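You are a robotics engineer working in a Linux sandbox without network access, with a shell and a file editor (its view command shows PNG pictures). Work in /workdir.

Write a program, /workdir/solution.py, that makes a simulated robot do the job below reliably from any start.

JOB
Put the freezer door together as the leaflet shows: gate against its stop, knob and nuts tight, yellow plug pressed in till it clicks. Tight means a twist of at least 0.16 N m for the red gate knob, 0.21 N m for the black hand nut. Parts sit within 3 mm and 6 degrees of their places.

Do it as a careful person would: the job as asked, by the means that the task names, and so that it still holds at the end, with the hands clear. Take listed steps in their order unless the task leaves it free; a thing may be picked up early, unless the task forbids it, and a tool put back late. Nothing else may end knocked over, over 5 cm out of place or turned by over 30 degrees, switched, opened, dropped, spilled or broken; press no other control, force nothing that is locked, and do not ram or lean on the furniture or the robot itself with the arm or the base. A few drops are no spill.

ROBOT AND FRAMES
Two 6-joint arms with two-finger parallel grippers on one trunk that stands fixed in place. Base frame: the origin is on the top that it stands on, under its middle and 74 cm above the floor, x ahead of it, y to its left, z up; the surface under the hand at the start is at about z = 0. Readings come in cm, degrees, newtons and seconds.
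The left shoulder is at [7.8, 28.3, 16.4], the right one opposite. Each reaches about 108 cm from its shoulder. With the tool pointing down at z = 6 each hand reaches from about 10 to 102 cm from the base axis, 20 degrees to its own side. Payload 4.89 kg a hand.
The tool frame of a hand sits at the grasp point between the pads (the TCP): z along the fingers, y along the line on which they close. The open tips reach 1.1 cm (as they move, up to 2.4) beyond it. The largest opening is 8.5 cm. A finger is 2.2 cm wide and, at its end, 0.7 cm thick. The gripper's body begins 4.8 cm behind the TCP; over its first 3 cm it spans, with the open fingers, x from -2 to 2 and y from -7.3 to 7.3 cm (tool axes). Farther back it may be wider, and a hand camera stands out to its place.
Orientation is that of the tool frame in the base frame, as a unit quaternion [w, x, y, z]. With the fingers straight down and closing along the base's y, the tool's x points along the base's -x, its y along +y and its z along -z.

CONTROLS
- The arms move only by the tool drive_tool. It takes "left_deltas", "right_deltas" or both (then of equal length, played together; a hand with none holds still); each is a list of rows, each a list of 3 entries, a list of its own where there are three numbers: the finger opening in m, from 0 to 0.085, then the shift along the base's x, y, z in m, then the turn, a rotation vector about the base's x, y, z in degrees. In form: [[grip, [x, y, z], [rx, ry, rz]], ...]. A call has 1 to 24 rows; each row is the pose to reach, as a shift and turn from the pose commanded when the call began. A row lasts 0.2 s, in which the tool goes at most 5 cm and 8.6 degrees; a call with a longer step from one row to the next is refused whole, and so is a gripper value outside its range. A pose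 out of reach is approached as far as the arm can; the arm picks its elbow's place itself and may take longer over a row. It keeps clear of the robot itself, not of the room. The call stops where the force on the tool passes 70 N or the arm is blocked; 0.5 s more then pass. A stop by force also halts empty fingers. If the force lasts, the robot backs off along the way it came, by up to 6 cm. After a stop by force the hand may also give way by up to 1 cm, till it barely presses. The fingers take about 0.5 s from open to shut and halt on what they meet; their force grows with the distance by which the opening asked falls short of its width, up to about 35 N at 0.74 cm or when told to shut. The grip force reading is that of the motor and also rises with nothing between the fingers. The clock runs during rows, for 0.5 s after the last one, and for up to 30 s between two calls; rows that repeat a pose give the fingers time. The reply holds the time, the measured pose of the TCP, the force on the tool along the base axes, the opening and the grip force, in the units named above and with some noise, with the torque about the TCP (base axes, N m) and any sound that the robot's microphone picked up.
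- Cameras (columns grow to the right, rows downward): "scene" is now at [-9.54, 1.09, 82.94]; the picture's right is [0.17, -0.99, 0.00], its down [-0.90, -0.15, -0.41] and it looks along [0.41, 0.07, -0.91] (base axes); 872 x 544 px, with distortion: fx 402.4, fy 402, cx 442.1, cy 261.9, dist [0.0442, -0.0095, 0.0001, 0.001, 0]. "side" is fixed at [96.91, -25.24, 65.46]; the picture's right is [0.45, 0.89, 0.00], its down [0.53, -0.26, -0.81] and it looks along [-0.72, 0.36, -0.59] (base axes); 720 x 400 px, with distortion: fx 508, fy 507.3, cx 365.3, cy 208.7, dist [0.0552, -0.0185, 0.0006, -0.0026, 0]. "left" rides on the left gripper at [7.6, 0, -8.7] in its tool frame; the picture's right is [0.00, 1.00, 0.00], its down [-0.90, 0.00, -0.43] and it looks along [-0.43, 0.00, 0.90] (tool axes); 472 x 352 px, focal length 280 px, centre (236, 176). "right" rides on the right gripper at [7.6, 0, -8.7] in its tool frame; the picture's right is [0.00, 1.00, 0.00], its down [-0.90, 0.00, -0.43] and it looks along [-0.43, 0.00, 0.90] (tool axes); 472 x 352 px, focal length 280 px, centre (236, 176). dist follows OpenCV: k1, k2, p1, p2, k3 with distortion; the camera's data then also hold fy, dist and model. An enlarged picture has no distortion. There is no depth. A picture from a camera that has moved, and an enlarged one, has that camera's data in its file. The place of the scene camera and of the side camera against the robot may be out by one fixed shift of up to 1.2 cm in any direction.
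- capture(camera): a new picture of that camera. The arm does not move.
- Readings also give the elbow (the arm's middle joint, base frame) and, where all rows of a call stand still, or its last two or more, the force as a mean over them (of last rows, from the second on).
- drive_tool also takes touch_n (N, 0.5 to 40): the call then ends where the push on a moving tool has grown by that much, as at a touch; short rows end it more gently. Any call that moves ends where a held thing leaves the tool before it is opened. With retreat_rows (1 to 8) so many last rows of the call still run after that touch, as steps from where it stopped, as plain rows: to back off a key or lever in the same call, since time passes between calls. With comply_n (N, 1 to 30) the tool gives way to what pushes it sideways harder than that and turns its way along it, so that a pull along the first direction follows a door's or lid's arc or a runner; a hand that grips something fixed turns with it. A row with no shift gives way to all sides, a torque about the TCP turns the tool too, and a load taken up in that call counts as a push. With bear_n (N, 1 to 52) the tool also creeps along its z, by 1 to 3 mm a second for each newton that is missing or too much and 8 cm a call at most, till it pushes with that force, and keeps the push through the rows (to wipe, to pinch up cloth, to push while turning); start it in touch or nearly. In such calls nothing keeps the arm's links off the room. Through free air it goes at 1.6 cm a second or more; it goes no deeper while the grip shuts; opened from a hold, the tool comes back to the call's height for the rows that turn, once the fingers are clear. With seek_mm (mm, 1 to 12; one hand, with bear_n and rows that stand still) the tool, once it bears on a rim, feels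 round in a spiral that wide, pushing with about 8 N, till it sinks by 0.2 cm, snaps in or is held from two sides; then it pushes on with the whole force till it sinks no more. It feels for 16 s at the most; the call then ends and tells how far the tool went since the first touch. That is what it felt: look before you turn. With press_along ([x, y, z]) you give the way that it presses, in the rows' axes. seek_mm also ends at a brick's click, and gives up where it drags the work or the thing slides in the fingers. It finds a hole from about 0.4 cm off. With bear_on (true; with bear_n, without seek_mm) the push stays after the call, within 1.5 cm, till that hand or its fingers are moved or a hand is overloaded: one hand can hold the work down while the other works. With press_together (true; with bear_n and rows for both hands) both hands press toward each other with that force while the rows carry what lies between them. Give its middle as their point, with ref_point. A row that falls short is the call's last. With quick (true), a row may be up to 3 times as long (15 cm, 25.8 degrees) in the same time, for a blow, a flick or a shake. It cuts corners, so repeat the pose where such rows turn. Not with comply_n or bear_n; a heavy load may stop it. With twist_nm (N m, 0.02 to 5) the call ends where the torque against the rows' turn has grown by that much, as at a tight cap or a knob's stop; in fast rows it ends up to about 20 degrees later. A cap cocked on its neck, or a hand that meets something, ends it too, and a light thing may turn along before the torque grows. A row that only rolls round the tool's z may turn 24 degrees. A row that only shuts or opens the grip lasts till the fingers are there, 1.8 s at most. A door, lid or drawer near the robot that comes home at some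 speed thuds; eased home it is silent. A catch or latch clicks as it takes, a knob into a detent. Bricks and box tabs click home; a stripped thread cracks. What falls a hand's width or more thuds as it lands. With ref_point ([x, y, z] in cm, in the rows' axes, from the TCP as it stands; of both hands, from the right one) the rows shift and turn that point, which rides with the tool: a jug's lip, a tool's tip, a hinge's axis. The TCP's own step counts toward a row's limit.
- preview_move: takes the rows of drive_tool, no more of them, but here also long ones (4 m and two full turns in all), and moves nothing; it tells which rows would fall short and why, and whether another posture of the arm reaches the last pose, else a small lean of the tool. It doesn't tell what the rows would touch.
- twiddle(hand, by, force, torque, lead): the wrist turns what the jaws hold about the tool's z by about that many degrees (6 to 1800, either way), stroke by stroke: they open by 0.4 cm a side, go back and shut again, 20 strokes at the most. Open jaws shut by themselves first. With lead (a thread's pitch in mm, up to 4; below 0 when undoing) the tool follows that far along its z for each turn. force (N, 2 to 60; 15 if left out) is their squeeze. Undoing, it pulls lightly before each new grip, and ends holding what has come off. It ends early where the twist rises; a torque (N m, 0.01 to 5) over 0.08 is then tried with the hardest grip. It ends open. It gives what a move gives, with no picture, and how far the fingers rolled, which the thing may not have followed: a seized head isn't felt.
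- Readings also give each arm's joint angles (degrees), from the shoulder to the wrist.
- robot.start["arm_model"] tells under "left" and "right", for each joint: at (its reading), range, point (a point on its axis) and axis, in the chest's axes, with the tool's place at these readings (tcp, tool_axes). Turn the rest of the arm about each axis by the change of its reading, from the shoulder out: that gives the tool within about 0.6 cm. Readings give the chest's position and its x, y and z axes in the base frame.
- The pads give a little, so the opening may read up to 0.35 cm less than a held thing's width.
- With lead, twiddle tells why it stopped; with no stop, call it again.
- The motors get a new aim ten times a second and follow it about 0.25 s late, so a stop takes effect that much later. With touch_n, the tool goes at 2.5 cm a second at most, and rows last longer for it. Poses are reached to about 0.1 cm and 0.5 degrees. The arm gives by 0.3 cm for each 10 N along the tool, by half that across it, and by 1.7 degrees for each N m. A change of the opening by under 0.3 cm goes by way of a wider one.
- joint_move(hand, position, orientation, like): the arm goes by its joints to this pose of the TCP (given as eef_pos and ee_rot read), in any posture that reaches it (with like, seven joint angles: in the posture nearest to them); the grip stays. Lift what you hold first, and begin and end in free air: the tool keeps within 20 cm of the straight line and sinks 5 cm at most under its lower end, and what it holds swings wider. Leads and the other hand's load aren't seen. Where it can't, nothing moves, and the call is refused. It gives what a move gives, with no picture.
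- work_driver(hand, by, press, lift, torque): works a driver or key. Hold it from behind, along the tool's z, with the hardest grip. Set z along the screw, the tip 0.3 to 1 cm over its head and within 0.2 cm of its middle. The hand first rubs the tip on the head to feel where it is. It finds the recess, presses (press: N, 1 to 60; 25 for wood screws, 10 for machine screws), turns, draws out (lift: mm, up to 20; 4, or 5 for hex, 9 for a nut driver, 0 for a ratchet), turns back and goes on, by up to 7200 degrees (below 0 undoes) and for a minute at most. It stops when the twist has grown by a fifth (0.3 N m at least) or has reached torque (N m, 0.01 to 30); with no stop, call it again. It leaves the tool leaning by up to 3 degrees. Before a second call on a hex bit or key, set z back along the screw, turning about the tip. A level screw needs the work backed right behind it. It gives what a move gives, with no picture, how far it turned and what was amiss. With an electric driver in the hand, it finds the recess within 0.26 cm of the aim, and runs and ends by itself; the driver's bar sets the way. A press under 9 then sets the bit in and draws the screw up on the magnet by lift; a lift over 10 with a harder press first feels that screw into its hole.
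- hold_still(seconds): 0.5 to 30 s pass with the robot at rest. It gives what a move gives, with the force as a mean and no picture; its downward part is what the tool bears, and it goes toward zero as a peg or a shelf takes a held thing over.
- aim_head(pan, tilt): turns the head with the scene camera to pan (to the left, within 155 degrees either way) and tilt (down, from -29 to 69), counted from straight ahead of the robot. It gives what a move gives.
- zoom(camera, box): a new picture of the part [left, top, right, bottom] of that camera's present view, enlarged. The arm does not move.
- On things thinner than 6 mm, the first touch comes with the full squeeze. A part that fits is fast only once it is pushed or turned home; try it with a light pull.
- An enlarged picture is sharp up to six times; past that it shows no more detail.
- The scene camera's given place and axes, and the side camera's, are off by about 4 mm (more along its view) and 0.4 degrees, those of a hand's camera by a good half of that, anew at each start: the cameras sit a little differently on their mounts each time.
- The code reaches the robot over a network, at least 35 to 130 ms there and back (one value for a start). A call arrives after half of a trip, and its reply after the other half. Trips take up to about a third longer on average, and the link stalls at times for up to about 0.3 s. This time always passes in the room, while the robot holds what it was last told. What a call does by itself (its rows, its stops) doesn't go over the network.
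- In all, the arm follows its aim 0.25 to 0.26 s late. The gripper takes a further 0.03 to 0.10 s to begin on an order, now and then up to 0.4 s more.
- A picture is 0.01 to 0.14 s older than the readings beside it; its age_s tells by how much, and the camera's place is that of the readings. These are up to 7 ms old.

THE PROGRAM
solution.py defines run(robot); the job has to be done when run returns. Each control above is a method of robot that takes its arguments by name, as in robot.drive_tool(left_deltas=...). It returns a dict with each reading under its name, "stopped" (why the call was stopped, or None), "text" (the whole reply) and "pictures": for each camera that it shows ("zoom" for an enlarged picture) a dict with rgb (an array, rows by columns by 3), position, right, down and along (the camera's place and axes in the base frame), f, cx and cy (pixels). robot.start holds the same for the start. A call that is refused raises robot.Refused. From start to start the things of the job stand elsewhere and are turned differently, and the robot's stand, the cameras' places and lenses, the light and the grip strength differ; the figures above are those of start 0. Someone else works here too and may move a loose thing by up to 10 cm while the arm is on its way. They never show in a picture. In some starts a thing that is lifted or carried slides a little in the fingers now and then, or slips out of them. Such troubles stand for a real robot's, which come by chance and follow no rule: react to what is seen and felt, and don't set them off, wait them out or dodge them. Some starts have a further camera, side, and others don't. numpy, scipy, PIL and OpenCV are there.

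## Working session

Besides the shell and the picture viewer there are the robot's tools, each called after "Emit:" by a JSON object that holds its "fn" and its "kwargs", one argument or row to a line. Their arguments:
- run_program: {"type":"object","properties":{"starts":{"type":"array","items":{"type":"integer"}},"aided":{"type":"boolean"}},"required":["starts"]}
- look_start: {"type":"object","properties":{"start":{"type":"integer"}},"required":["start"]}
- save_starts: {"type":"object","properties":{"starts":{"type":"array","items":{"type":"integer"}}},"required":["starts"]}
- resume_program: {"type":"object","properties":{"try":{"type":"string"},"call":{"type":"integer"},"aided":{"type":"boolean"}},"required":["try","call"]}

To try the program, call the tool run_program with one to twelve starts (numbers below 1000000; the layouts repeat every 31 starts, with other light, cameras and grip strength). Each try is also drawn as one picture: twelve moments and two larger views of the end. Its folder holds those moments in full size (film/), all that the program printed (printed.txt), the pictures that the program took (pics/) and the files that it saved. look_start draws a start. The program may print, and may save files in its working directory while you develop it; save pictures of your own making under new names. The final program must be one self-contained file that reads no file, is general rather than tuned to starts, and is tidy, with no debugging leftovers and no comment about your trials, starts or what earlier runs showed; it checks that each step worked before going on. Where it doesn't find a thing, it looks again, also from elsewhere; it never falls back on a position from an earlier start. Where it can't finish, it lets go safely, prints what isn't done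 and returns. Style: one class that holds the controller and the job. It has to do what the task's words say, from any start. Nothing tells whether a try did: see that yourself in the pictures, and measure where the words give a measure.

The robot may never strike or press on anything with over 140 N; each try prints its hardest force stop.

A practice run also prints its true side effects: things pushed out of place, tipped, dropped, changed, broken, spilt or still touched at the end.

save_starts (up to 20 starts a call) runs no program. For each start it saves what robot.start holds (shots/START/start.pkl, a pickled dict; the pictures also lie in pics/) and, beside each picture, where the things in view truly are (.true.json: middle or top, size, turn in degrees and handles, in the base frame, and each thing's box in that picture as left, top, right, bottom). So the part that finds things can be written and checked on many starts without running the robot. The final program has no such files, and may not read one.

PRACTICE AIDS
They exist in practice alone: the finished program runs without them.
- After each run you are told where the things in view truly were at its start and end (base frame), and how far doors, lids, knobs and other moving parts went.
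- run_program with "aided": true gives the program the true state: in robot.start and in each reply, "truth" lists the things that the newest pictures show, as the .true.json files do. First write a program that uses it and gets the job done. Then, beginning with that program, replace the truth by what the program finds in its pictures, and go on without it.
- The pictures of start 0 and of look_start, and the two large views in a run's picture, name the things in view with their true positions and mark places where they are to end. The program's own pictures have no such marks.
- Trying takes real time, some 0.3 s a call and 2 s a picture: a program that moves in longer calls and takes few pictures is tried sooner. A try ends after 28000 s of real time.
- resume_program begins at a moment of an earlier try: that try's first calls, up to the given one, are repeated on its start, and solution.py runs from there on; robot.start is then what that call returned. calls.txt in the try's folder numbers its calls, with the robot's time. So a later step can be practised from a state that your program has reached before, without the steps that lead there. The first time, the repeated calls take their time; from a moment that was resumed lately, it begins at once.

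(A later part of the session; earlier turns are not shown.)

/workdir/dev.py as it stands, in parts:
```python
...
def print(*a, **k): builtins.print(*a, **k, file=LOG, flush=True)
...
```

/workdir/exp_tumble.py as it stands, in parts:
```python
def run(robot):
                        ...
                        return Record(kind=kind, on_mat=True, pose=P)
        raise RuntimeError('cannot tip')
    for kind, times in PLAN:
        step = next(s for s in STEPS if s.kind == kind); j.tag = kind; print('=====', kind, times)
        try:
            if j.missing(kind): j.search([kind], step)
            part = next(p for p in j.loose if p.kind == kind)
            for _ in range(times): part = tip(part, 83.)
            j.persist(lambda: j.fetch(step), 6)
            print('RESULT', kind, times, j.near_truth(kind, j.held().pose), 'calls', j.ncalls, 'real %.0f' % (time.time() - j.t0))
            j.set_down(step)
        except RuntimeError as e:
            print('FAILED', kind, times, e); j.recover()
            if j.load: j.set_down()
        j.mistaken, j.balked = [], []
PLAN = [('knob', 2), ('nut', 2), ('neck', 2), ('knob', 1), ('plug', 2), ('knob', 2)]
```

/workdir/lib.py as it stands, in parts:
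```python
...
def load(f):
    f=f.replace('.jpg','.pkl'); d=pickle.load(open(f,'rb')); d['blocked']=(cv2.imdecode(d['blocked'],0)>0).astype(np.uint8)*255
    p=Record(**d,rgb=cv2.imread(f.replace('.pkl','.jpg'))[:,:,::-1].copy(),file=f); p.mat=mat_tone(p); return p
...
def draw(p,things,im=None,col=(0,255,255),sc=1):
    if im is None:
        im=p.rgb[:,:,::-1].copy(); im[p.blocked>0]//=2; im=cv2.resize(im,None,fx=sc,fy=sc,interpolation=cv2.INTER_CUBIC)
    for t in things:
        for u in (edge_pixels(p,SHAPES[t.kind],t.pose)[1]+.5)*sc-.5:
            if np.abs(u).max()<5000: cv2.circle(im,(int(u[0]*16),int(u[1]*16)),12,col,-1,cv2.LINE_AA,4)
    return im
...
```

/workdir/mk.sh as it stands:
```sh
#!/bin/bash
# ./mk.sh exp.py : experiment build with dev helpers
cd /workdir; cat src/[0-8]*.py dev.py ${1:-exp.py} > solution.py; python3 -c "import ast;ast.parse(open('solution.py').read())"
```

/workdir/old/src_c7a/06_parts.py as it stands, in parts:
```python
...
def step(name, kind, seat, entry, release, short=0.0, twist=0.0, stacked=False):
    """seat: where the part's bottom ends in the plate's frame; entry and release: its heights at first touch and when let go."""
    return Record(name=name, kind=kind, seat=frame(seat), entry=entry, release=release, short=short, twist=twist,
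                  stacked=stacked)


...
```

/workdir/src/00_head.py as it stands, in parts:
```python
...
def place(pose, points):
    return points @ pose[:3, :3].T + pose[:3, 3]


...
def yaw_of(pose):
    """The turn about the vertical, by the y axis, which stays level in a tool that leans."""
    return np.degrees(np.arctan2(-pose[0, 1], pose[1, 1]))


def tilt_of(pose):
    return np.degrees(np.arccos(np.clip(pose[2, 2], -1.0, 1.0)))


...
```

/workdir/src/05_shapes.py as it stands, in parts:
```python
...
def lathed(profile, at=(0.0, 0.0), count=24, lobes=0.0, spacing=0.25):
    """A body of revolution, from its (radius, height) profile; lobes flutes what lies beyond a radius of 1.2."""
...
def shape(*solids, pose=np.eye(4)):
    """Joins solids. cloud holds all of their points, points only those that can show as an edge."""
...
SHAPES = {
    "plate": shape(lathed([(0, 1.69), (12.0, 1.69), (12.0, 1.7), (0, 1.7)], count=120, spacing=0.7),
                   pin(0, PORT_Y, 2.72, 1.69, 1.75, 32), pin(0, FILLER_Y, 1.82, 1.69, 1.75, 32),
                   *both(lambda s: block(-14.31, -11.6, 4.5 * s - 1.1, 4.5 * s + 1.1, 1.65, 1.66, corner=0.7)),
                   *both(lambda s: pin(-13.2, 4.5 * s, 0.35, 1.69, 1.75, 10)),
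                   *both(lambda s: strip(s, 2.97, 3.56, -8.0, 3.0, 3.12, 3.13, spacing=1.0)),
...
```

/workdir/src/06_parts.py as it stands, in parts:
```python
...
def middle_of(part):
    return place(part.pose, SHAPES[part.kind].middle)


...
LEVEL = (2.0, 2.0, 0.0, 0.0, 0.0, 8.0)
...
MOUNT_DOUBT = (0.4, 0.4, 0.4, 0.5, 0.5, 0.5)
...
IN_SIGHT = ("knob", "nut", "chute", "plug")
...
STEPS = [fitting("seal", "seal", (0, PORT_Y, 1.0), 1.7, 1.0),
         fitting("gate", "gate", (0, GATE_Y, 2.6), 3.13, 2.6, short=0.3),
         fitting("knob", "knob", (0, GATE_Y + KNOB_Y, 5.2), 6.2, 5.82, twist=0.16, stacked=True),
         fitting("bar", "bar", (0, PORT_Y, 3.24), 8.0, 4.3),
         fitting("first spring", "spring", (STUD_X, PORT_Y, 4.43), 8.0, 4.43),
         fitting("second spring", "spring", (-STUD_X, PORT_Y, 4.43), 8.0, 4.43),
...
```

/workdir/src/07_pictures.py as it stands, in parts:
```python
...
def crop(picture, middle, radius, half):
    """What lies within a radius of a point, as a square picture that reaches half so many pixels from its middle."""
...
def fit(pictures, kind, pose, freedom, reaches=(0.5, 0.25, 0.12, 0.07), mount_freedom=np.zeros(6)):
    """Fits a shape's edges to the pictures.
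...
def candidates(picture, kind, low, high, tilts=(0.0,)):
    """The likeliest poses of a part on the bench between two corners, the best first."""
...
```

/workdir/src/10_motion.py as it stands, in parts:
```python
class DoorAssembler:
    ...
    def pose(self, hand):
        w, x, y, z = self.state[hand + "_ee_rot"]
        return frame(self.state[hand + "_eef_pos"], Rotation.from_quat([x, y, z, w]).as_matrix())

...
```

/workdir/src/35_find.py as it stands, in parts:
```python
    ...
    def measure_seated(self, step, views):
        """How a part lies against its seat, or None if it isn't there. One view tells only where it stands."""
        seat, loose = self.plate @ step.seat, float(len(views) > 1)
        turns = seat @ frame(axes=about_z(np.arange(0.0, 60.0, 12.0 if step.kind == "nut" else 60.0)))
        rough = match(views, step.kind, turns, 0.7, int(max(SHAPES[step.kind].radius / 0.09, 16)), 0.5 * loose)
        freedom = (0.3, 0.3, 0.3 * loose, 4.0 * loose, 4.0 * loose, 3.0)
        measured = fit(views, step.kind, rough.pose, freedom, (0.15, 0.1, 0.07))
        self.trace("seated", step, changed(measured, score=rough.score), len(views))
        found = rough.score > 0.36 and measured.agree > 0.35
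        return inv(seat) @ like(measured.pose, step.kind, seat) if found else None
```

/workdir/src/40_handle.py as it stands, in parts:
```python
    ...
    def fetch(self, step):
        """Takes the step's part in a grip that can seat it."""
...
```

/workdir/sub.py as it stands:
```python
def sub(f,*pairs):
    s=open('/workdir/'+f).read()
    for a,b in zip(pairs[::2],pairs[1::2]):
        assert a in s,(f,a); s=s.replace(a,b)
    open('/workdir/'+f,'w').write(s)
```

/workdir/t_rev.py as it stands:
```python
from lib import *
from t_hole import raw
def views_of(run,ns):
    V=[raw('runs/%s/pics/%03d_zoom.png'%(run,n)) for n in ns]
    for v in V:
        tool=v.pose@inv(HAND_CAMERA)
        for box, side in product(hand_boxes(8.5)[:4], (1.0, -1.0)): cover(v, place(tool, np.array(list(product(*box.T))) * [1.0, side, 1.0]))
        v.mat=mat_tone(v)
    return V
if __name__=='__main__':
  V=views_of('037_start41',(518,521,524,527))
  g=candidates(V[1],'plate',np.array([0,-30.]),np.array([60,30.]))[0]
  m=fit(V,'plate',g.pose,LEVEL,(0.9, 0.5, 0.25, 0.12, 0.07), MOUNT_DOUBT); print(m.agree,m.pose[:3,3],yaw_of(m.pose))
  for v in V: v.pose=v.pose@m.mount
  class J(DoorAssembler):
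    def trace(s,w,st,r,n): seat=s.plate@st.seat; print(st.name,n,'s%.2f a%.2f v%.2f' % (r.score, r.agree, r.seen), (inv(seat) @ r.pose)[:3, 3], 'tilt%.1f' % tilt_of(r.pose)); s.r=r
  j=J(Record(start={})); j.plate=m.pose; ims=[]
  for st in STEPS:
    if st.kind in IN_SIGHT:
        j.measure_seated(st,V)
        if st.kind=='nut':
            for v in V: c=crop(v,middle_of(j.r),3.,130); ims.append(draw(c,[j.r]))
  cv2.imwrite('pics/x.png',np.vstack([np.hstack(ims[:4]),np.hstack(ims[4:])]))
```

View /workdir/pics/x.png

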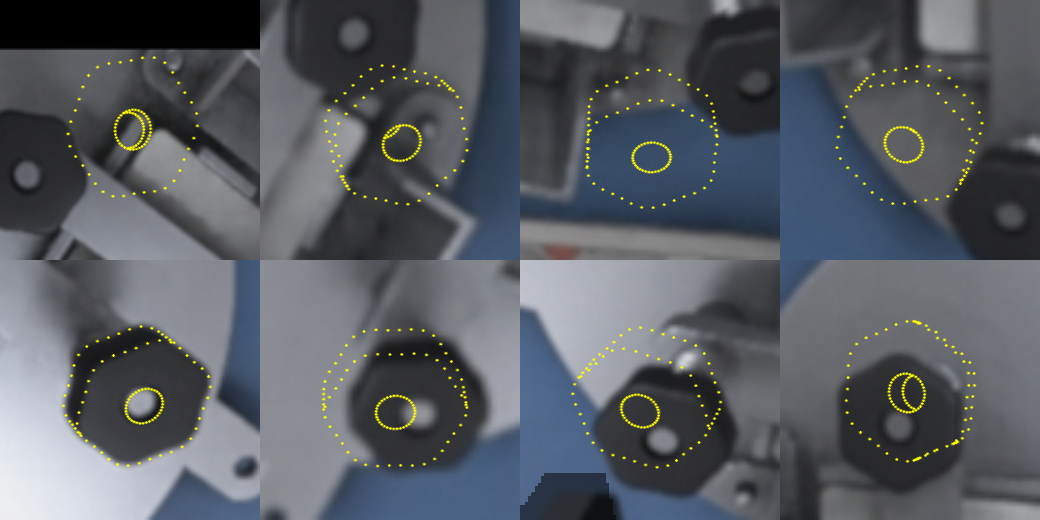

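```bash
cd /workdir && for f in $(ls runs/037_start41/pics/*zoom.json | head -20); do echo $f $(cut -c1-40 $f); done | tail -12; for s in 48 50; do for f in $(ls runs/037_start$s/pics/*zoom.json | head -44); do echo $f $(cut -c1-40 $f); done | tail -35 | cut -c17-; done
```

```text
runs/037_start41/pics/014_zoom.json {"position": [-9.35, -0.54, 83.03], "rig
runs/037_start41/pics/018_zoom.json {"position": [44.21, 10.82, 25.68], "rig
runs/037_start41/pics/022_zoom.json {"position": [35.51, 14.1, 33.57], "righ
runs/037_start41/pics/025_zoom.json {"position": [30.29, 6.06, 25.66], "righ
runs/037_start41/pics/029_zoom.json {"position": [37.62, -0.42, 33.65], "rig
runs/037_start41/pics/035_zoom.json {"position": [35.64, 13.68, 25.8], "righ
runs/037_start41/pics/039_zoom.json {"position": [30.01, 5.49, 33.63], "righ
runs/037_start41/pics/042_zoom.json {"position": [36.37, -1.55, 25.71], "rig
runs/037_start41/pics/046_zoom.json {"position": [44.71, 4.02, 33.66], "righ
runs/037_start41/pics/050_zoom.json {"position": [7.18, 16.8, 23.78], "right
runs/037_start41/pics/058_zoom.json {"position": [7.4, 16.93, 11.98], "right
runs/037_start41/pics/066_zoom.json {"position": [40.88, 13.55, 23.58], "rig
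/pics/018_zoom.json {"position": [33.27, 4.34, 25.85], "righ
/pics/022_zoom.json {"position": [25.13, 9.87, 33.67], "righ
/pics/025_zoom.json {"position": [18.23, 3.1, 25.57], "right
/pics/029_zoom.json {"position": [23.55, -4.82, 33.63], "rig
/pics/035_zoom.json {"position": [22.8, 9.31, 25.69], "right
/pics/039_zoom.json {"position": [17.97, 0.93, 33.82], "righ
/pics/042_zoom.json {"position": [25.45, -5.38, 25.69], "rig
/pics/046_zoom.json {"position": [32.94, 0.83, 33.69], "righ
/pics/050_zoom.json {"position": [12.8, 16.44, 23.75], "righ
/pics/059_zoom.json {"position": [12.85, 16.41, 11.99], "rig
/pics/063_zoom.json {"position": [22.42, -5.32, 23.69], "rig
/pics/076_zoom.json {"position": [22.42, -5.34, 23.66], "rig
/pics/080_zoom.json {"position": [32.2, 39.45, 23.68], "righ
/pics/089_zoom.json {"position": [32.12, 38.9, 11.72], "righ
/pics/096_zoom.json {"position": [17.72, 2.35, 23.43], "righ
/pics/114_zoom.json {"position": [18.3, 2.43, 23.75], "right
/pics/118_zoom.json {"position": [32.68, 3.76, 25.62], "righ
/pics/122_zoom.json {"position": [24.93, 9.67, 33.61], "righ
/pics/125_zoom.json {"position": [17.89, 2.8, 25.54], "right
/pics/129_zoom.json {"position": [23.17, -5.24, 33.86], "rig
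/pics/146_zoom.json {"position": [16.79, 2.51, 23.75], "righ
/pics/149_zoom.json {"position": [26.04, 25.53, 23.62], "rig
/pics/157_zoom.json {"position": [25.67, 25.66, 11.34], "rig
/pics/161_zoom.json {"position": [18.73, 6.1, 23.63], "right
/pics/224_zoom.json {"position": [19.04, -2.78, 23.69], "rig
/pics/231_zoom.json {"position": [15.22, -22.93, 23.63], "ri
/pics/237_zoom.json {"position": [15.17, -22.44, 11.69], "ri
/pics/243_zoom.json {"position": [20.2, -5.18, 23.63], "righ
/pics/254_zoom.json {"position": [20.31, -5.38, 23.6], "righ
/pics/258_zoom.json {"position": [30.12, -32.91, 23.65], "ri
/pics/265_zoom.json {"position": [29.86, -32.44, 11.62], "ri
/pics/271_zoom.json {"position": [16.08, -9.45, 23.61], "rig
/pics/284_zoom.json {"position": [16.37, -9.06, 23.79], "rig
/pics/290_zoom.json {"position": [19.4, -11.62, 23.55], "rig
/pics/298_zoom.json {"position": [19.25, -11.56, 11.53], "ri
/pics/018_zoom.json {"position": [31.93, 6.52, 25.46], "righ
/pics/022_zoom.json {"position": [23.9, 12.36, 33.78], "righ
/pics/025_zoom.json {"position": [17.06, 5.29, 25.67], "righ
/pics/029_zoom.json {"position": [22.58, -2.61, 33.59], "rig
/pics/037_zoom.json {"position": [-9.54, 0.27, 82.88], "righ
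/pics/038_zoom.json {"position": [-9.54, 0.27, 82.88], "righ
/pics/039_zoom.json {"position": [-9.54, 0.27, 82.88], "righ
/pics/040_zoom.json {"position": [-9.54, 0.27, 82.88], "righ
/pics/041_zoom.json {"position": [-9.54, 0.27, 82.88], "righ
/pics/042_zoom.json {"position": [-9.54, 0.27, 82.88], "righ
/pics/043_zoom.json {"position": [-9.54, 0.27, 82.88], "righ
/pics/044_zoom.json {"position": [-9.54, 0.27, 82.88], "righ
/pics/045_zoom.json {"position": [-9.54, 0.27, 82.88], "righ
/pics/049_zoom.json {"position": [31.79, 6.76, 25.59], "righ
/pics/053_zoom.json {"position": [23.86, 12.32, 33.65], "rig
/pics/056_zoom.json {"position": [17.08, 5.32, 25.65], "righ
/pics/060_zoom.json {"position": [22.69, -2.61, 33.68], "rig
/pics/066_zoom.json {"position": [21.92, 10.97, 25.91], "rig
/pics/070_zoom.json {"position": [17.63, 2.56, 33.6], "right
/pics/073_zoom.json {"position": [25.17, -3.45, 25.61], "rig
/pics/077_zoom.json {"position": [32.48, 2.96, 33.62], "righ
/pics/084_zoom.json {"position": [1.57, 17.69, 23.92], "righ
/pics/093_zoom.json {"position": [1.54, 17.84, 11.96], "righ
/pics/099_zoom.json {"position": [22.4, 11.73, 23.89], "righ
/pics/111_zoom.json {"position": [22.44, 11.71, 23.71], "rig
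/pics/117_zoom.json {"position": [18.35, 33.75, 26.33], "rig
/pics/126_zoom.json {"position": [18.49, 33.78, 13.92], "rig
/pics/144_zoom.json {"position": [14.48, 30.65, 23.7], "righ
/pics/151_zoom.json {"position": [14.49, 30.55, 11.81], "rig
/pics/156_zoom.json {"position": [32.32, 4.04, 23.62], "righ
/pics/170_zoom.json {"position": [32.5, 4.04, 23.76], "right
/pics/173_zoom.json {"position": [15.19, 18.87, 23.61], "rig
/pics/180_zoom.json {"position": [15.39, 18.96, 11.3], "righ
/pics/184_zoom.json {"position": [24.52, -3.36, 23.6], "righ
/pics/243_zoom.json {"position": [29.03, -2.06, 23.81], "rig
```

```bash
cd /workdir && cat > t_rev2.py <<'E'
from lib import *
from t_rev import views_of
class J(DoorAssembler):
    def trace(s,w,st,r,n): seat=s.plate@st.seat; print(st.name,n,'s%.2f a%.2f v%.2f' % (r.score, r.agree, r.seen), (inv(seat) @ r.pose)[:3, 3], 'tilt%.1f' % tilt_of(r.pose)); s.r=r
def calib(run,ns):
    V=views_of(run,ns); g=candidates(V[1],'plate',np.array([0,-30.]),np.array([60,30.]))[0]
    m=fit(V,'plate',g.pose,LEVEL,(0.9, 0.5, 0.25, 0.12, 0.07), MOUNT_DOUBT); print(run,ns,'agree %.2f'%m.agree,m.pose[:3,3],yaw_of(m.pose),m.mount[:3,3]); return m,V
j=J(Record(start={})); ims=[]
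m,_=calib('037_start41',(18,22,25,29)); j.plate=m.pose
V=views_of('037_start41',(518,521,524,527))
for v in V: v.pose=v.pose@m.mount
for st in STEPS:
    if st.kind in IN_SIGHT:
        j.measure_seated(st,V)
        if st.kind=='nut':
            for v in V: c=crop(v,middle_of(j.r),3.,130); ims.append(draw(c,[j.r]))
for ns in ((18,22,25,29),(49,53,56,60),(66,70,73,77)): m5,V5=calib('037_start50',ns)
for h,ns in enumerate(((18,22,25,29),(35,39,42,46))):
    m,_=calib('037_start48',ns); j.plate=m.pose
    V=views_of('037_start48',(118,122,125,129))
    for v in V: v.pose=v.pose@m.mount
    j.measure_seated(STEPS[1],V)
    if not h:
        for v in V: c=crop(v,middle_of(j.r),7.,130); ims.append(draw(c,[Record(kind='gate',pose=j.plate@STEPS[1].seat)]))
cv2.imwrite('pics/x.png',np.vstack([np.hstack(ims[:4]),np.hstack(ims[4:8]),np.hstack(ims[8:])]))
E
./py t_rev2.py
```

```text
037_start41 (18, 22, 25, 29) agree 0.81 [37.58  6.05  0.  ] 83.0819442834922 [-0.03 -0.06 -0.42]
knob 4 s0.74 a0.49 v1.00 [0.24 0.1  0.1 ] tilt1.1
first nut 4 s0.71 a0.63 v1.00 [ 0.2   0.1  -0.24] tilt6.3
second nut 4 s0.73 a0.71 v1.00 [0.17 0.04 0.07] tilt5.0
chute 4 s0.52 a0.67 v0.95 [ 0.04 -0.    0.06] tilt0.5
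plug 4 s0.64 a0.86 v0.98 [0.02 0.07 0.1 ] tilt1.3
037_start50 (18, 22, 25, 29) agree 0.86 [24.91  3.88 -0.  ] -90.07552924114366 [-0.08  0.17  0.3 ]
037_start50 (49, 53, 56, 60) agree 0.86 [24.9   3.88  0.  ] -90.09172848455296 [-0.01  0.21  0.31]
037_start50 (66, 70, 73, 77) agree 0.81 [24.92  4.05 -0.  ] -90.38674073721502 [-0.04  0.1   0.36]
037_start48 (18, 22, 25, 29) agree 0.83 [25.34  2.01 -0.  ] -92.92800321159817 [-0.06  0.   -0.13]
gate 4 s0.68 a0.88 v1.00 [ 0.02  0.72 -0.08] tilt0.5
037_start48 (35, 39, 42, 46) agree 0.89 [25.42  2.16 -0.  ] -92.96205808772221 [ 0.15  0.08 -0.03]
gate 4 s0.53 a0.57 v1.00 [ 0.05  0.54 -1.01] tilt1.2
```

View /workdir/pics/x.png

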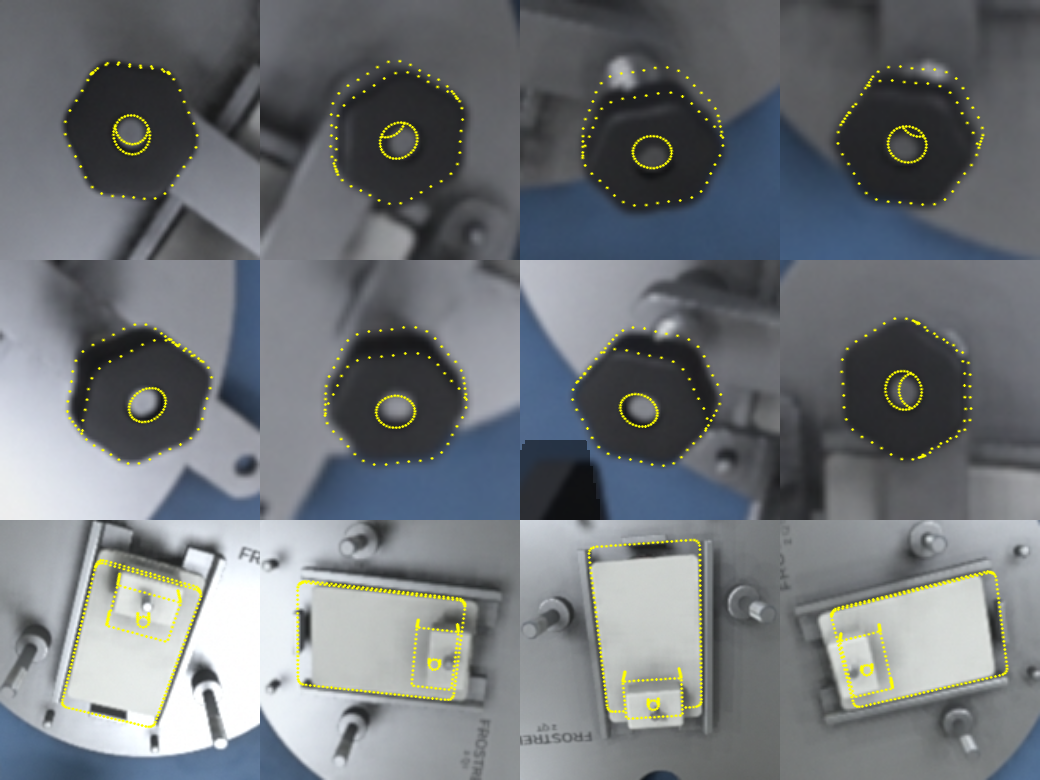

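```bash
cd /workdir && ./py - <<'E'
from sub import sub
sub('src/35_find.py','''        freedom = (0.3, 0.3, 0.3 * loose, 4.0 * loose, 4.0 * loose, 3.0)
        measured = fit(views, step.kind, rough.pose, freedom, (0.15, 0.1, 0.07))
''','''        lean = loose * (1.5 if step.twist else 4.0)
        measured = fit(views, step.kind, rough.pose, (0.3, 0.3, 0.3 * loose, lean, lean, 3.0), (0.15, 0.1, 0.07))
''')
sub('exp_tumble.py',"PLAN = [('knob', 2), ('nut', 2), ('neck', 2), ('knob', 1), ('plug', 2), ('knob', 2)]","PLAN = [('knob', 2), ('plug', 2)]","lambda: j.fetch(step), 6)","lambda: j.fetch(step), 3)")
E
./py t_rev2.py | head -6; ./mk.sh exp_tumble.py && ./py lint.py | tail -1
```

```text
037_start41 (18, 22, 25, 29) agree 0.81 [37.58  6.05  0.  ] 83.0819442834922 [-0.03 -0.06 -0.42]
knob 4 s0.74 a0.49 v1.00 [0.23 0.09 0.11] tilt0.2
first nut 4 s0.71 a0.56 v1.00 [ 0.04  0.13 -0.28] tilt0.5
second nut 4 s0.73 a0.69 v1.00 [0.09 0.02 0.11] tilt1.3
chute 4 s0.52 a0.67 v0.95 [ 0.04 -0.    0.06] tilt0.5
plug 4 s0.64 a0.86 v0.98 [0.02 0.07 0.1 ] tilt1.3
unknown set() unused {'run'}
```

Emit:
{"fn": "run_program", "kwargs": {
  "starts": [4,8,9],
  "aided": true
}}

```text
start 4: the program ran to its end; ended at 98 s after 69 calls; force stops 0; side effects: none; picture: runs/042_start4/film.png
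truly, at the start (base frame, cm): round steel door plate middle [24.4, 2.1, 4.0], turned 179.0 degrees; red port seal middle [43.5, 18.6, 0.8], turned -100.0 degrees; white slide gate middle [21.2, 40.8, 1.8], turned 63.0 degrees; pressure bar middle [24.4, -33.2, 0.6], turned 6.0 degrees; gate spring middle [11.4, -13.0, 1.0], turned -143.0 degrees; gate spring middle [44.7, 0.1, 1.0], turned 42.0 degrees; steel chute middle [42.3, 36.7, 2.5], turned -149.0 degrees; steel filler neck middle [45.2, -20.3, 2.4], turned -42.0 degrees; black hand nut middle [14.8, -24.9, 0.9], turned -172.0 degrees; black hand nut middle [23.2, -23.4, 0.9], turned -96.0 degrees; red gate knob middle [20.0, 21.4, 1.5], turned -123.0 degrees; yellow filler plug middle [28.4, -16.0, 1.4], turned 68.0 degrees; door leaflet middle [62.3, 4.7, 13.3], turned -95.0 degrees
truly, at the end (base frame, cm): round steel door plate middle [24.4, 2.1, 4.0], turned 179.0 degrees; red port seal middle [43.5, 18.6, 0.8], turned -100.0 degrees; white slide gate middle [21.2, 40.8, 1.8], turned 63.0 degrees; pressure bar middle [24.4, -33.2, 0.6], turned 6.0 degrees; gate spring middle [11.4, -13.0, 1.0], turned -143.0 degrees; gate spring middle [44.7, 0.1, 1.0], turned 42.0 degrees; steel chute middle [42.3, 36.7, 2.5], turned -149.0 degrees; steel filler neck middle [45.2, -20.3, 2.4], turned -42.0 degrees; black hand nut middle [14.8, -24.9, 0.9], turned -172.0 degrees; black hand nut middle [23.2, -23.4, 0.9], turned -96.0 degrees; red gate knob middle [26.4, 26.9, 1.5], turned -85.0 degrees; yellow filler plug middle [44.1, -29.1, 1.4], turned 62.0 degrees; door leaflet middle [62.3, 4.7, 13.3], turned -95.0 degrees

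start 8: the program ran to its end; ended at 345 s after 247 calls; force stops 0; side effects: none; picture: runs/042_start8/film.png
truly, at the start (base frame, cm): round steel door plate middle [29.2, 1.4, 4.0], turned -91.0 degrees; red port seal middle [49.2, 21.9, 0.8], turned -92.0 degrees; white slide gate middle [24.0, 26.0, 1.8], turned 67.0 degrees; pressure bar middle [14.0, -28.5, 0.6], turned 110.0 degrees; gate spring middle [29.8, -17.8, 1.0], turned 107.0 degrees; gate spring middle [21.7, -21.3, 1.0], turned 2.0 degrees; steel chute middle [44.6, 1.7, 2.5], turned -81.0 degrees; steel filler neck middle [44.8, -17.6, 2.4], turned -84.0 degrees; black hand nut middle [32.6, -25.6, 0.9], turned -31.0 degrees; black hand nut middle [43.1, -35.4, 0.9], turned -72.0 degrees; red gate knob middle [35.2, 20.7, 1.5], turned -33.0 degrees; yellow filler plug middle [34.1, -34.1, 1.4], turned -134.0 degrees; door leaflet middle [61.9, -9.4, 13.3], turned -83.0 degrees
truly, at the end (base frame, cm): round steel door plate middle [29.2, 1.4, 4.0], turned -91.0 degrees; red port seal middle [49.2, 21.9, 0.8], turned -92.0 degrees; white slide gate middle [24.0, 26.0, 1.8], turned 67.0 degrees; pressure bar middle [14.0, -28.5, 0.6], turned 110.0 degrees; gate spring middle [29.8, -17.8, 1.0], turned 107.0 degrees; gate spring middle [21.7, -21.3, 1.0], turned 2.0 degrees; steel chute middle [44.6, 1.7, 2.5], turned -81.0 degrees; steel filler neck middle [44.8, -17.6, 2.4], turned -84.0 degrees; black hand nut middle [32.6, -25.6, 0.9], turned -31.0 degrees; black hand nut middle [43.1, -35.4, 0.9], turned -72.0 degrees; red gate knob middle [36.0, 21.0, 1.5], turned -167.0 degrees; yellow filler plug middle [33.1, -41.9, 1.4], turned -46.0 degrees; door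 leaflet middle [61.9, -9.4, 13.3], turned -83.0 degrees

start 9: the program ran to its end; ended at 106 s after 69 calls; force stops 0; side effects: none; picture: runs/042_start9/film.png
truly, at the start (base frame, cm): round steel door plate middle [30.0, -4.8, 4.0], turned -90.0 degrees; red port seal middle [9.4, -5.6, 0.8], turned -145.0 degrees; white slide gate middle [17.8, 17.2, 1.8], turned -65.0 degrees; pressure bar middle [23.7, -27.2, 0.6], turned 164.0 degrees; gate spring middle [40.5, -48.6, 1.0], turned 14.0 degrees; gate spring middle [23.8, -37.5, 1.0], turned 84.0 degrees; steel chute middle [33.3, 19.5, 2.5], turned -170.0 degrees; steel filler neck middle [46.9, -17.3, 2.4], turned -148.0 degrees; black hand nut middle [38.6, -35.6, 0.9], turned -66.0 degrees; black hand nut middle [32.2, -39.8, 0.9], turned 18.0 degrees; red gate knob middle [30.5, 12.5, 1.5], turned -89.0 degrees; yellow filler plug middle [38.5, -23.9, 1.4], turned -39.0 degrees; door leaflet middle [63.5, -6.5, 13.3], turned -90.0 degrees
truly, at the end (base frame, cm): round steel door plate middle [30.0, -4.8, 4.0], turned -90.0 degrees; red port seal middle [9.4, -5.6, 0.8], turned -145.0 degrees; white slide gate middle [17.8, 17.2, 1.8], turned -65.0 degrees; pressure bar middle [23.7, -27.2, 0.6], turned 164.0 degrees; gate spring middle [40.5, -48.6, 1.0], turned 14.0 degrees; gate spring middle [23.8, -37.5, 1.0], turned 84.0 degrees; steel chute middle [33.3, 19.5, 2.5], turned -170.0 degrees; steel filler neck middle [46.9, -17.3, 2.4], turned -148.0 degrees; black hand nut middle [38.6, -35.6, 0.9], turned -66.0 degrees; black hand nut middle [32.2, -39.8, 0.9], turned 18.0 degrees; red gate knob middle [35.9, 13.1, 1.5], turned -89.0 degrees; yellow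 filler plug middle [38.1, -23.1, 1.4], turned -40.0 degrees; door leaflet middle [63.5, -6.5, 13.3], turned -90.0 degrees
```

```bash
cd /workdir; for s in 4 8 9; do echo "#### $s"; grep -v -E "calib|gripped" runs/042_start$s/log.txt | cut -c1-200; done
```

```text
#### 4
survey ends [-62.  70.] shift [-0.36 -0.31] [] [] []
===== knob 2
  42 PICK knob left lean-45 w2.9 tilt0 shift
   53 drive l  t76 [20.35, 29.64, 15.43] yaw23.7 F [-0.5, 0.1, 0.0] M [0.02, 0.0, -0.04] w 0.02 24.2 heard: thud | stopped in row 7: the held thing left the tool
  53 dropped knob at [19.2  31.27 12.77] plate [23.19  2.14]
FAILED knob 2 the knob slipped out of the fingers
===== plug 2
  57 PICK plug right lean-45 w1.8 tilt0 shift
   67 drive r  t96 [30.6, -15.95, 14.74] yaw-79.3 F [0.6, 0.2, 0.3] M [0.03, 0.0, 0.01] w 0.04 24.0 stopped in row 16: the held thing left the tool
  67 dropped plug at [ 29.41 -19.    12.13] plate [23.19  2.14]
FAILED plug 2 the plug slipped out of the fingers
#### 8
survey ends [-68.  65.] shift [-0.48  0.42] [] [] []
===== knob 2
  42 PICK knob left lean-45 w2.9 tilt0 shift
TIPPED knob aim 83 [36.0, 20.9, 1.5] 90 axis [-0.   -0.99  0.12]
  64 PICK knob left lean-45 w2.9 tilt90 shift
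TIPPED knob aim 173 [36.3, 20.4, 1.5] 180 axis [ 0.06 -0.11 -0.99]
  93 noted   knob s0.71 [36.55 20.78  1.45] tilt0 mat err[ 0.25  0.38 -0.05] yaw0 tilt180
  96 look    s0.86 a1.00 v1.00 [36.33 20.45] err[ 0.03  0.05 -0.05] yaw0 tilt180 | saw 0 [0. 0.] 0:0.86/1.00 90:0.63/0.55 160:0.46/0.50
  99 look    s0.85 a0.68 v1.00 [36.39 20.44] err[ 0.09  0.04 -0.05] yaw0 tilt180 | saw 0 [0. 0.] 0:0.85/0.68 90:0.69/0.58 160:0.49/0.48
  99 PICK knob left lean30 w2.9 tilt180 shift
 120 look    s0.81 a1.00 v1.00 [37.63 21.12] err[-0.02  0.01 -0.04] yaw0 tilt91 | saw 90 [-1. -0.] 0:0.53/0.52 90:0.81/1.00 160:0.49/0.56
 125 look    s0.80 a1.00 v1.00 [37.65 21.15] err[ 0.01  0.07 -0.04] yaw0 tilt91 | saw 90 [-1.    0.01] 0:0.74/0.55 90:0.80/1.00 160:0.43/0.50
 125 PICK knob right lean30 w2.9 tilt90 shift
 146 look    s0.87 a0.95 v1.00 [36.12 20.54] err[ 0.02  0.04 -0.05] yaw0 tilt0 | saw 0 [0. 0.] 0:0.87/0.95 90:0.57/0.61 160:0.42/0.50
 146 PICK knob left lean0 w2.9 tilt0 
RESULT knob 2 err[ 0.02 -0.05 -0.04] yaw0 tilt0 calls 154 real 354
===== plug 2
 165 PICK plug right lean-45 w1.8 tilt0 shift
TIPPED plug aim 83 [34.0, -39.4, 1.4] 0 axis [0.5  0.86 0.12]
 185 PICK plug right lean-45 w1.8 tilt0 shift
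TIPPED plug aim 83 [33.1, -42.7, 1.4] 0 axis [0.5  0.86 0.12]
 216 noted   plug s0.68 [ 32.92 -43.33   1.32] tilt0 mat err[-0.18 -0.63 -0.08] yaw0 tilt0
 219 look    s0.78 a0.85 v1.00 [ 33.13 -42.73] err[ 0.03 -0.03 -0.08] yaw0 tilt0 | saw 0 [0. 0.] 0:0.78/0.85 90:0.13/0.27 134:0.40/0.34 180:0.36/0.30
 219 PICK plug right lean0 w1.8 tilt0 
RESULT plug 2 err[0.08 0.03 0.01] yaw0 tilt1 calls 226 real 508
#### 9
survey ends [-72.  61.] shift [-1.04 -0.45] [] [] []
===== knob 2
  42 PICK knob left lean38 w2.9 tilt0 shift
   NOHOLD knob left [0.07 0.01 0.25] w 0.0 want 2.9 F [-0.2  0.3  0.8] M [0.0, 0.0, 0.04] err[-5.07 -0.35 -0.05] yaw0 tilt0
   BALK the fingers did not close on the knob [29.66 12.76  2.95] at [29.73 12.77  3.2 ] [-0.2  0.3  0.8] left joints allow a turn about the tool's z of: [210.0, -130.0]

FAILED knob 2 the fingers did not close on the knob
===== plug 2
  57 PICK plug right lean-45 w1.8 tilt0 shift
   NOHOLD plug left [ 0.11 -0.02  0.04] w 0.03 want 1.78 F [0.2 1.  0.4] M [-0.02, -0.02, -0.01] err[ 0.79 -1.08 -0.08] yaw0 tilt0
   BALK the fingers did not close on the plug [ 40.41 -25.07   3.76] at [ 40.52 -25.09   3.8 ] [0.2 1.  0.4] right joints allow a turn about the tool's z of: [150.0, -190.0]

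FAILED plug 2 the fingers did not close on the plug
```

```bash
cd /workdir && cat > t_k7.py <<'E'
from lib import *
from t_rev import views_of
NEW=SHAPES['knob']
OLD=shape(lathed([(0.3, 0), (1.05, 0), (1.46, 0.9), (1.46, 1.95), (1.07, 2.75), (0.8, 2.9), (0, 2.9), (0, 1),(0.3, 1)]))
class J(DoorAssembler):
    def trace(s,w,st,r,n): seat=s.plate@st.seat; s.o='s%.2f a%.2f %s t%.1f' % (r.score, r.agree, (inv(seat) @ r.pose)[:3, 3], tilt_of(r.pose))
j=J(Record(start={}))
for d in sorted(glob.glob('runs/03[45]_*')):
    F=[f for f in sorted(glob.glob(d+'/p*.pkl')) if '_scene_' not in f]
    K=[f for f in F if f.endswith('_knob.pkl')]
    sets=[K[-1:]] if K else []
    if F and F[-1].endswith('plug.pkl'): sets.append(F[-4:])
    for fs in sets:
        V=[load(f) for f in fs]; j.plate=V[-1].plate; o=[]
        for S in (OLD,NEW):
            SHAPES['knob']=S; j.measure_seated(STEPS[2],V); o.append(j.o)
        T=[t for t in V[-1].truth if t['name'].endswith('knob')]
        print(d[5:],len(V),*o,'true',place(inv(j.plate@STEPS[2].seat),np.array(T[0]['centre']))-[0,0,1.45] if T else '',sep=' | ')
E
./py t_k7.py
```

```text
034_start1 | 1 | s0.77 a0.58 [0.09 0.06 0.  ] t0.0 | s0.81 a0.51 [0.1  0.12 0.  ] t0.0 | true | [0.05 0.07 0.05]
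034_start2 | 1 | s0.76 a0.53 [-0.02 -0.01  0.  ] t0.0 | s0.75 a0.66 [-0.04 -0.03  0.  ] t0.0 | true | [0.02 0.   0.05]
034_start2 | 4 | s0.74 a0.69 [-0.07 -0.04  0.04] t0.4 | s0.74 a0.70 [-0.08 -0.03  0.  ] t0.4 | true | [-0.07 -0.    0.05]
034_start3 | 1 | s0.86 a0.51 [0.06 0.1  0.  ] t0.0 | s0.87 a0.67 [0.02 0.02 0.  ] t0.0 | true | [0.09 0.12 0.05]
034_start3 | 4 | s0.74 a0.49 [-0.07 -0.08  0.25] t0.2 | s0.75 a0.67 [-0.05  0.05 -0.13] t0.1 | true | [-0.06  0.03  0.05]
034_start5 | 1 | s0.82 a0.48 [0.01 0.08 0.  ] t0.0 | s0.80 a0.48 [0.06 0.07 0.  ] t0.0 | true | [0.04 0.1  0.05]
034_start6 | 1 | s0.81 a0.52 [0.09 0.14 0.  ] t0.0 | s0.83 a0.52 [0.1  0.18 0.  ] t0.0 | true | [-0.02  0.12  0.05]
034_start8 | 1 | s0.79 a0.57 [0.03 0.01 0.  ] t0.0 | s0.81 a0.66 [0.03 0.04 0.  ] t0.0 | true | [0.07 0.03 0.05]
035_start1 | 1 | s0.78 a0.48 [0.05 0.04 0.  ] t0.0 | s0.83 a0.50 [0.09 0.14 0.  ] t0.0 | true | [0.03 0.08 0.05]
035_start1 | 4 | s0.71 a0.56 [ 0.17  0.12 -0.23] t0.3 | s0.73 a0.54 [ 0.17  0.12 -0.26] t0.4 | true | [0.07 0.06 0.05]
035_start3 | 1 | s0.00 a0.34 [ 0.01 -0.06  0.  ] t0.0 | s0.00 a0.48 [ 0.16 -0.01  0.  ] t0.0 | true | [ 37.22 -31.42  -5.15]
035_start4 | 1 | s0.84 a0.73 [0.03 0.07 0.  ] t0.0 | s0.82 a0.77 [0.02 0.04 0.  ] t0.0 | true | [-0.01  0.09  0.05]
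035_start5 | 1 | s0.79 a0.49 [0.04 0.09 0.  ] t0.0 | s0.81 a0.52 [0.12 0.03 0.  ] t0.0 | true | [0.08 0.09 0.05]
035_start5 | 4 | s0.76 a0.75 [ 0.09  0.03 -0.1 ] t0.3 | s0.76 a0.78 [ 0.11  0.09 -0.05] t0.3 | true | [0.14 0.09 0.05]
035_start6 | 1 | s0.80 a0.58 [-0.13  0.24  0.  ] t0.0 | s0.82 a0.58 [-0.11  0.22  0.  ] t0.0 | true | [-0.03  0.08  0.05]
035_start6 | 4 | s0.74 a0.69 [ 0.04  0.06 -0.09] t0.2 | s0.77 a0.80 [-0.    0.07 -0.05] t0.2 | true | [0.01 0.03 0.05]
035_start8 | 1 | s0.77 a0.75 [ 0.02  0.04 -0.  ] t0.0 | s0.78 a0.57 [0.1  0.12 0.  ] t0.0 | true | [0.07 0.04 0.05]
035_start8 | 4 | s0.77 a0.70 [ 0.03  0.   -0.05] t0.1 | s0.77 a0.71 [ 0.02  0.   -0.08] t0.2 | true | [0.07 0.07 0.05]
035_start9 | 1 | s0.80 a0.65 [-0.08  0.09  0.  ] t0.0 | s0.79 a0.66 [-0.14  0.17  0.  ] t0.0 | true | [-0.04  0.1   0.05]
035_start9 | 4 | s0.75 a0.64 [ 0.11  0.05 -0.  ] t0.2 | s0.75 a0.65 [ 0.11  0.02 -0.  ] t0.4 | true | [0.1  0.07 0.05]
```

```bash
cd /workdir && ./final.sh && cp solution.py old/final_b.py && cp -r src old/src_final_b && (./py ghost.py - 0 5 12 2>&1 | tail -5); ./final.sh; cmp solution.py old/final_b.py
```

```text
unused {None, 'run', '__init__'} 1921 lines
0 [-52.  80.] r r l l l l l l l l r l rows 507 wall4.8 7s
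5 [-66.  65.] r r l l l r-50 l l r l r r rows 514 wall4.5 8s
12 [-71.  60.] r r l l l r-35 r l r l r r rows 576 wall4.6 9s
unused {None, '__init__', 'run'} 1921 lines
```

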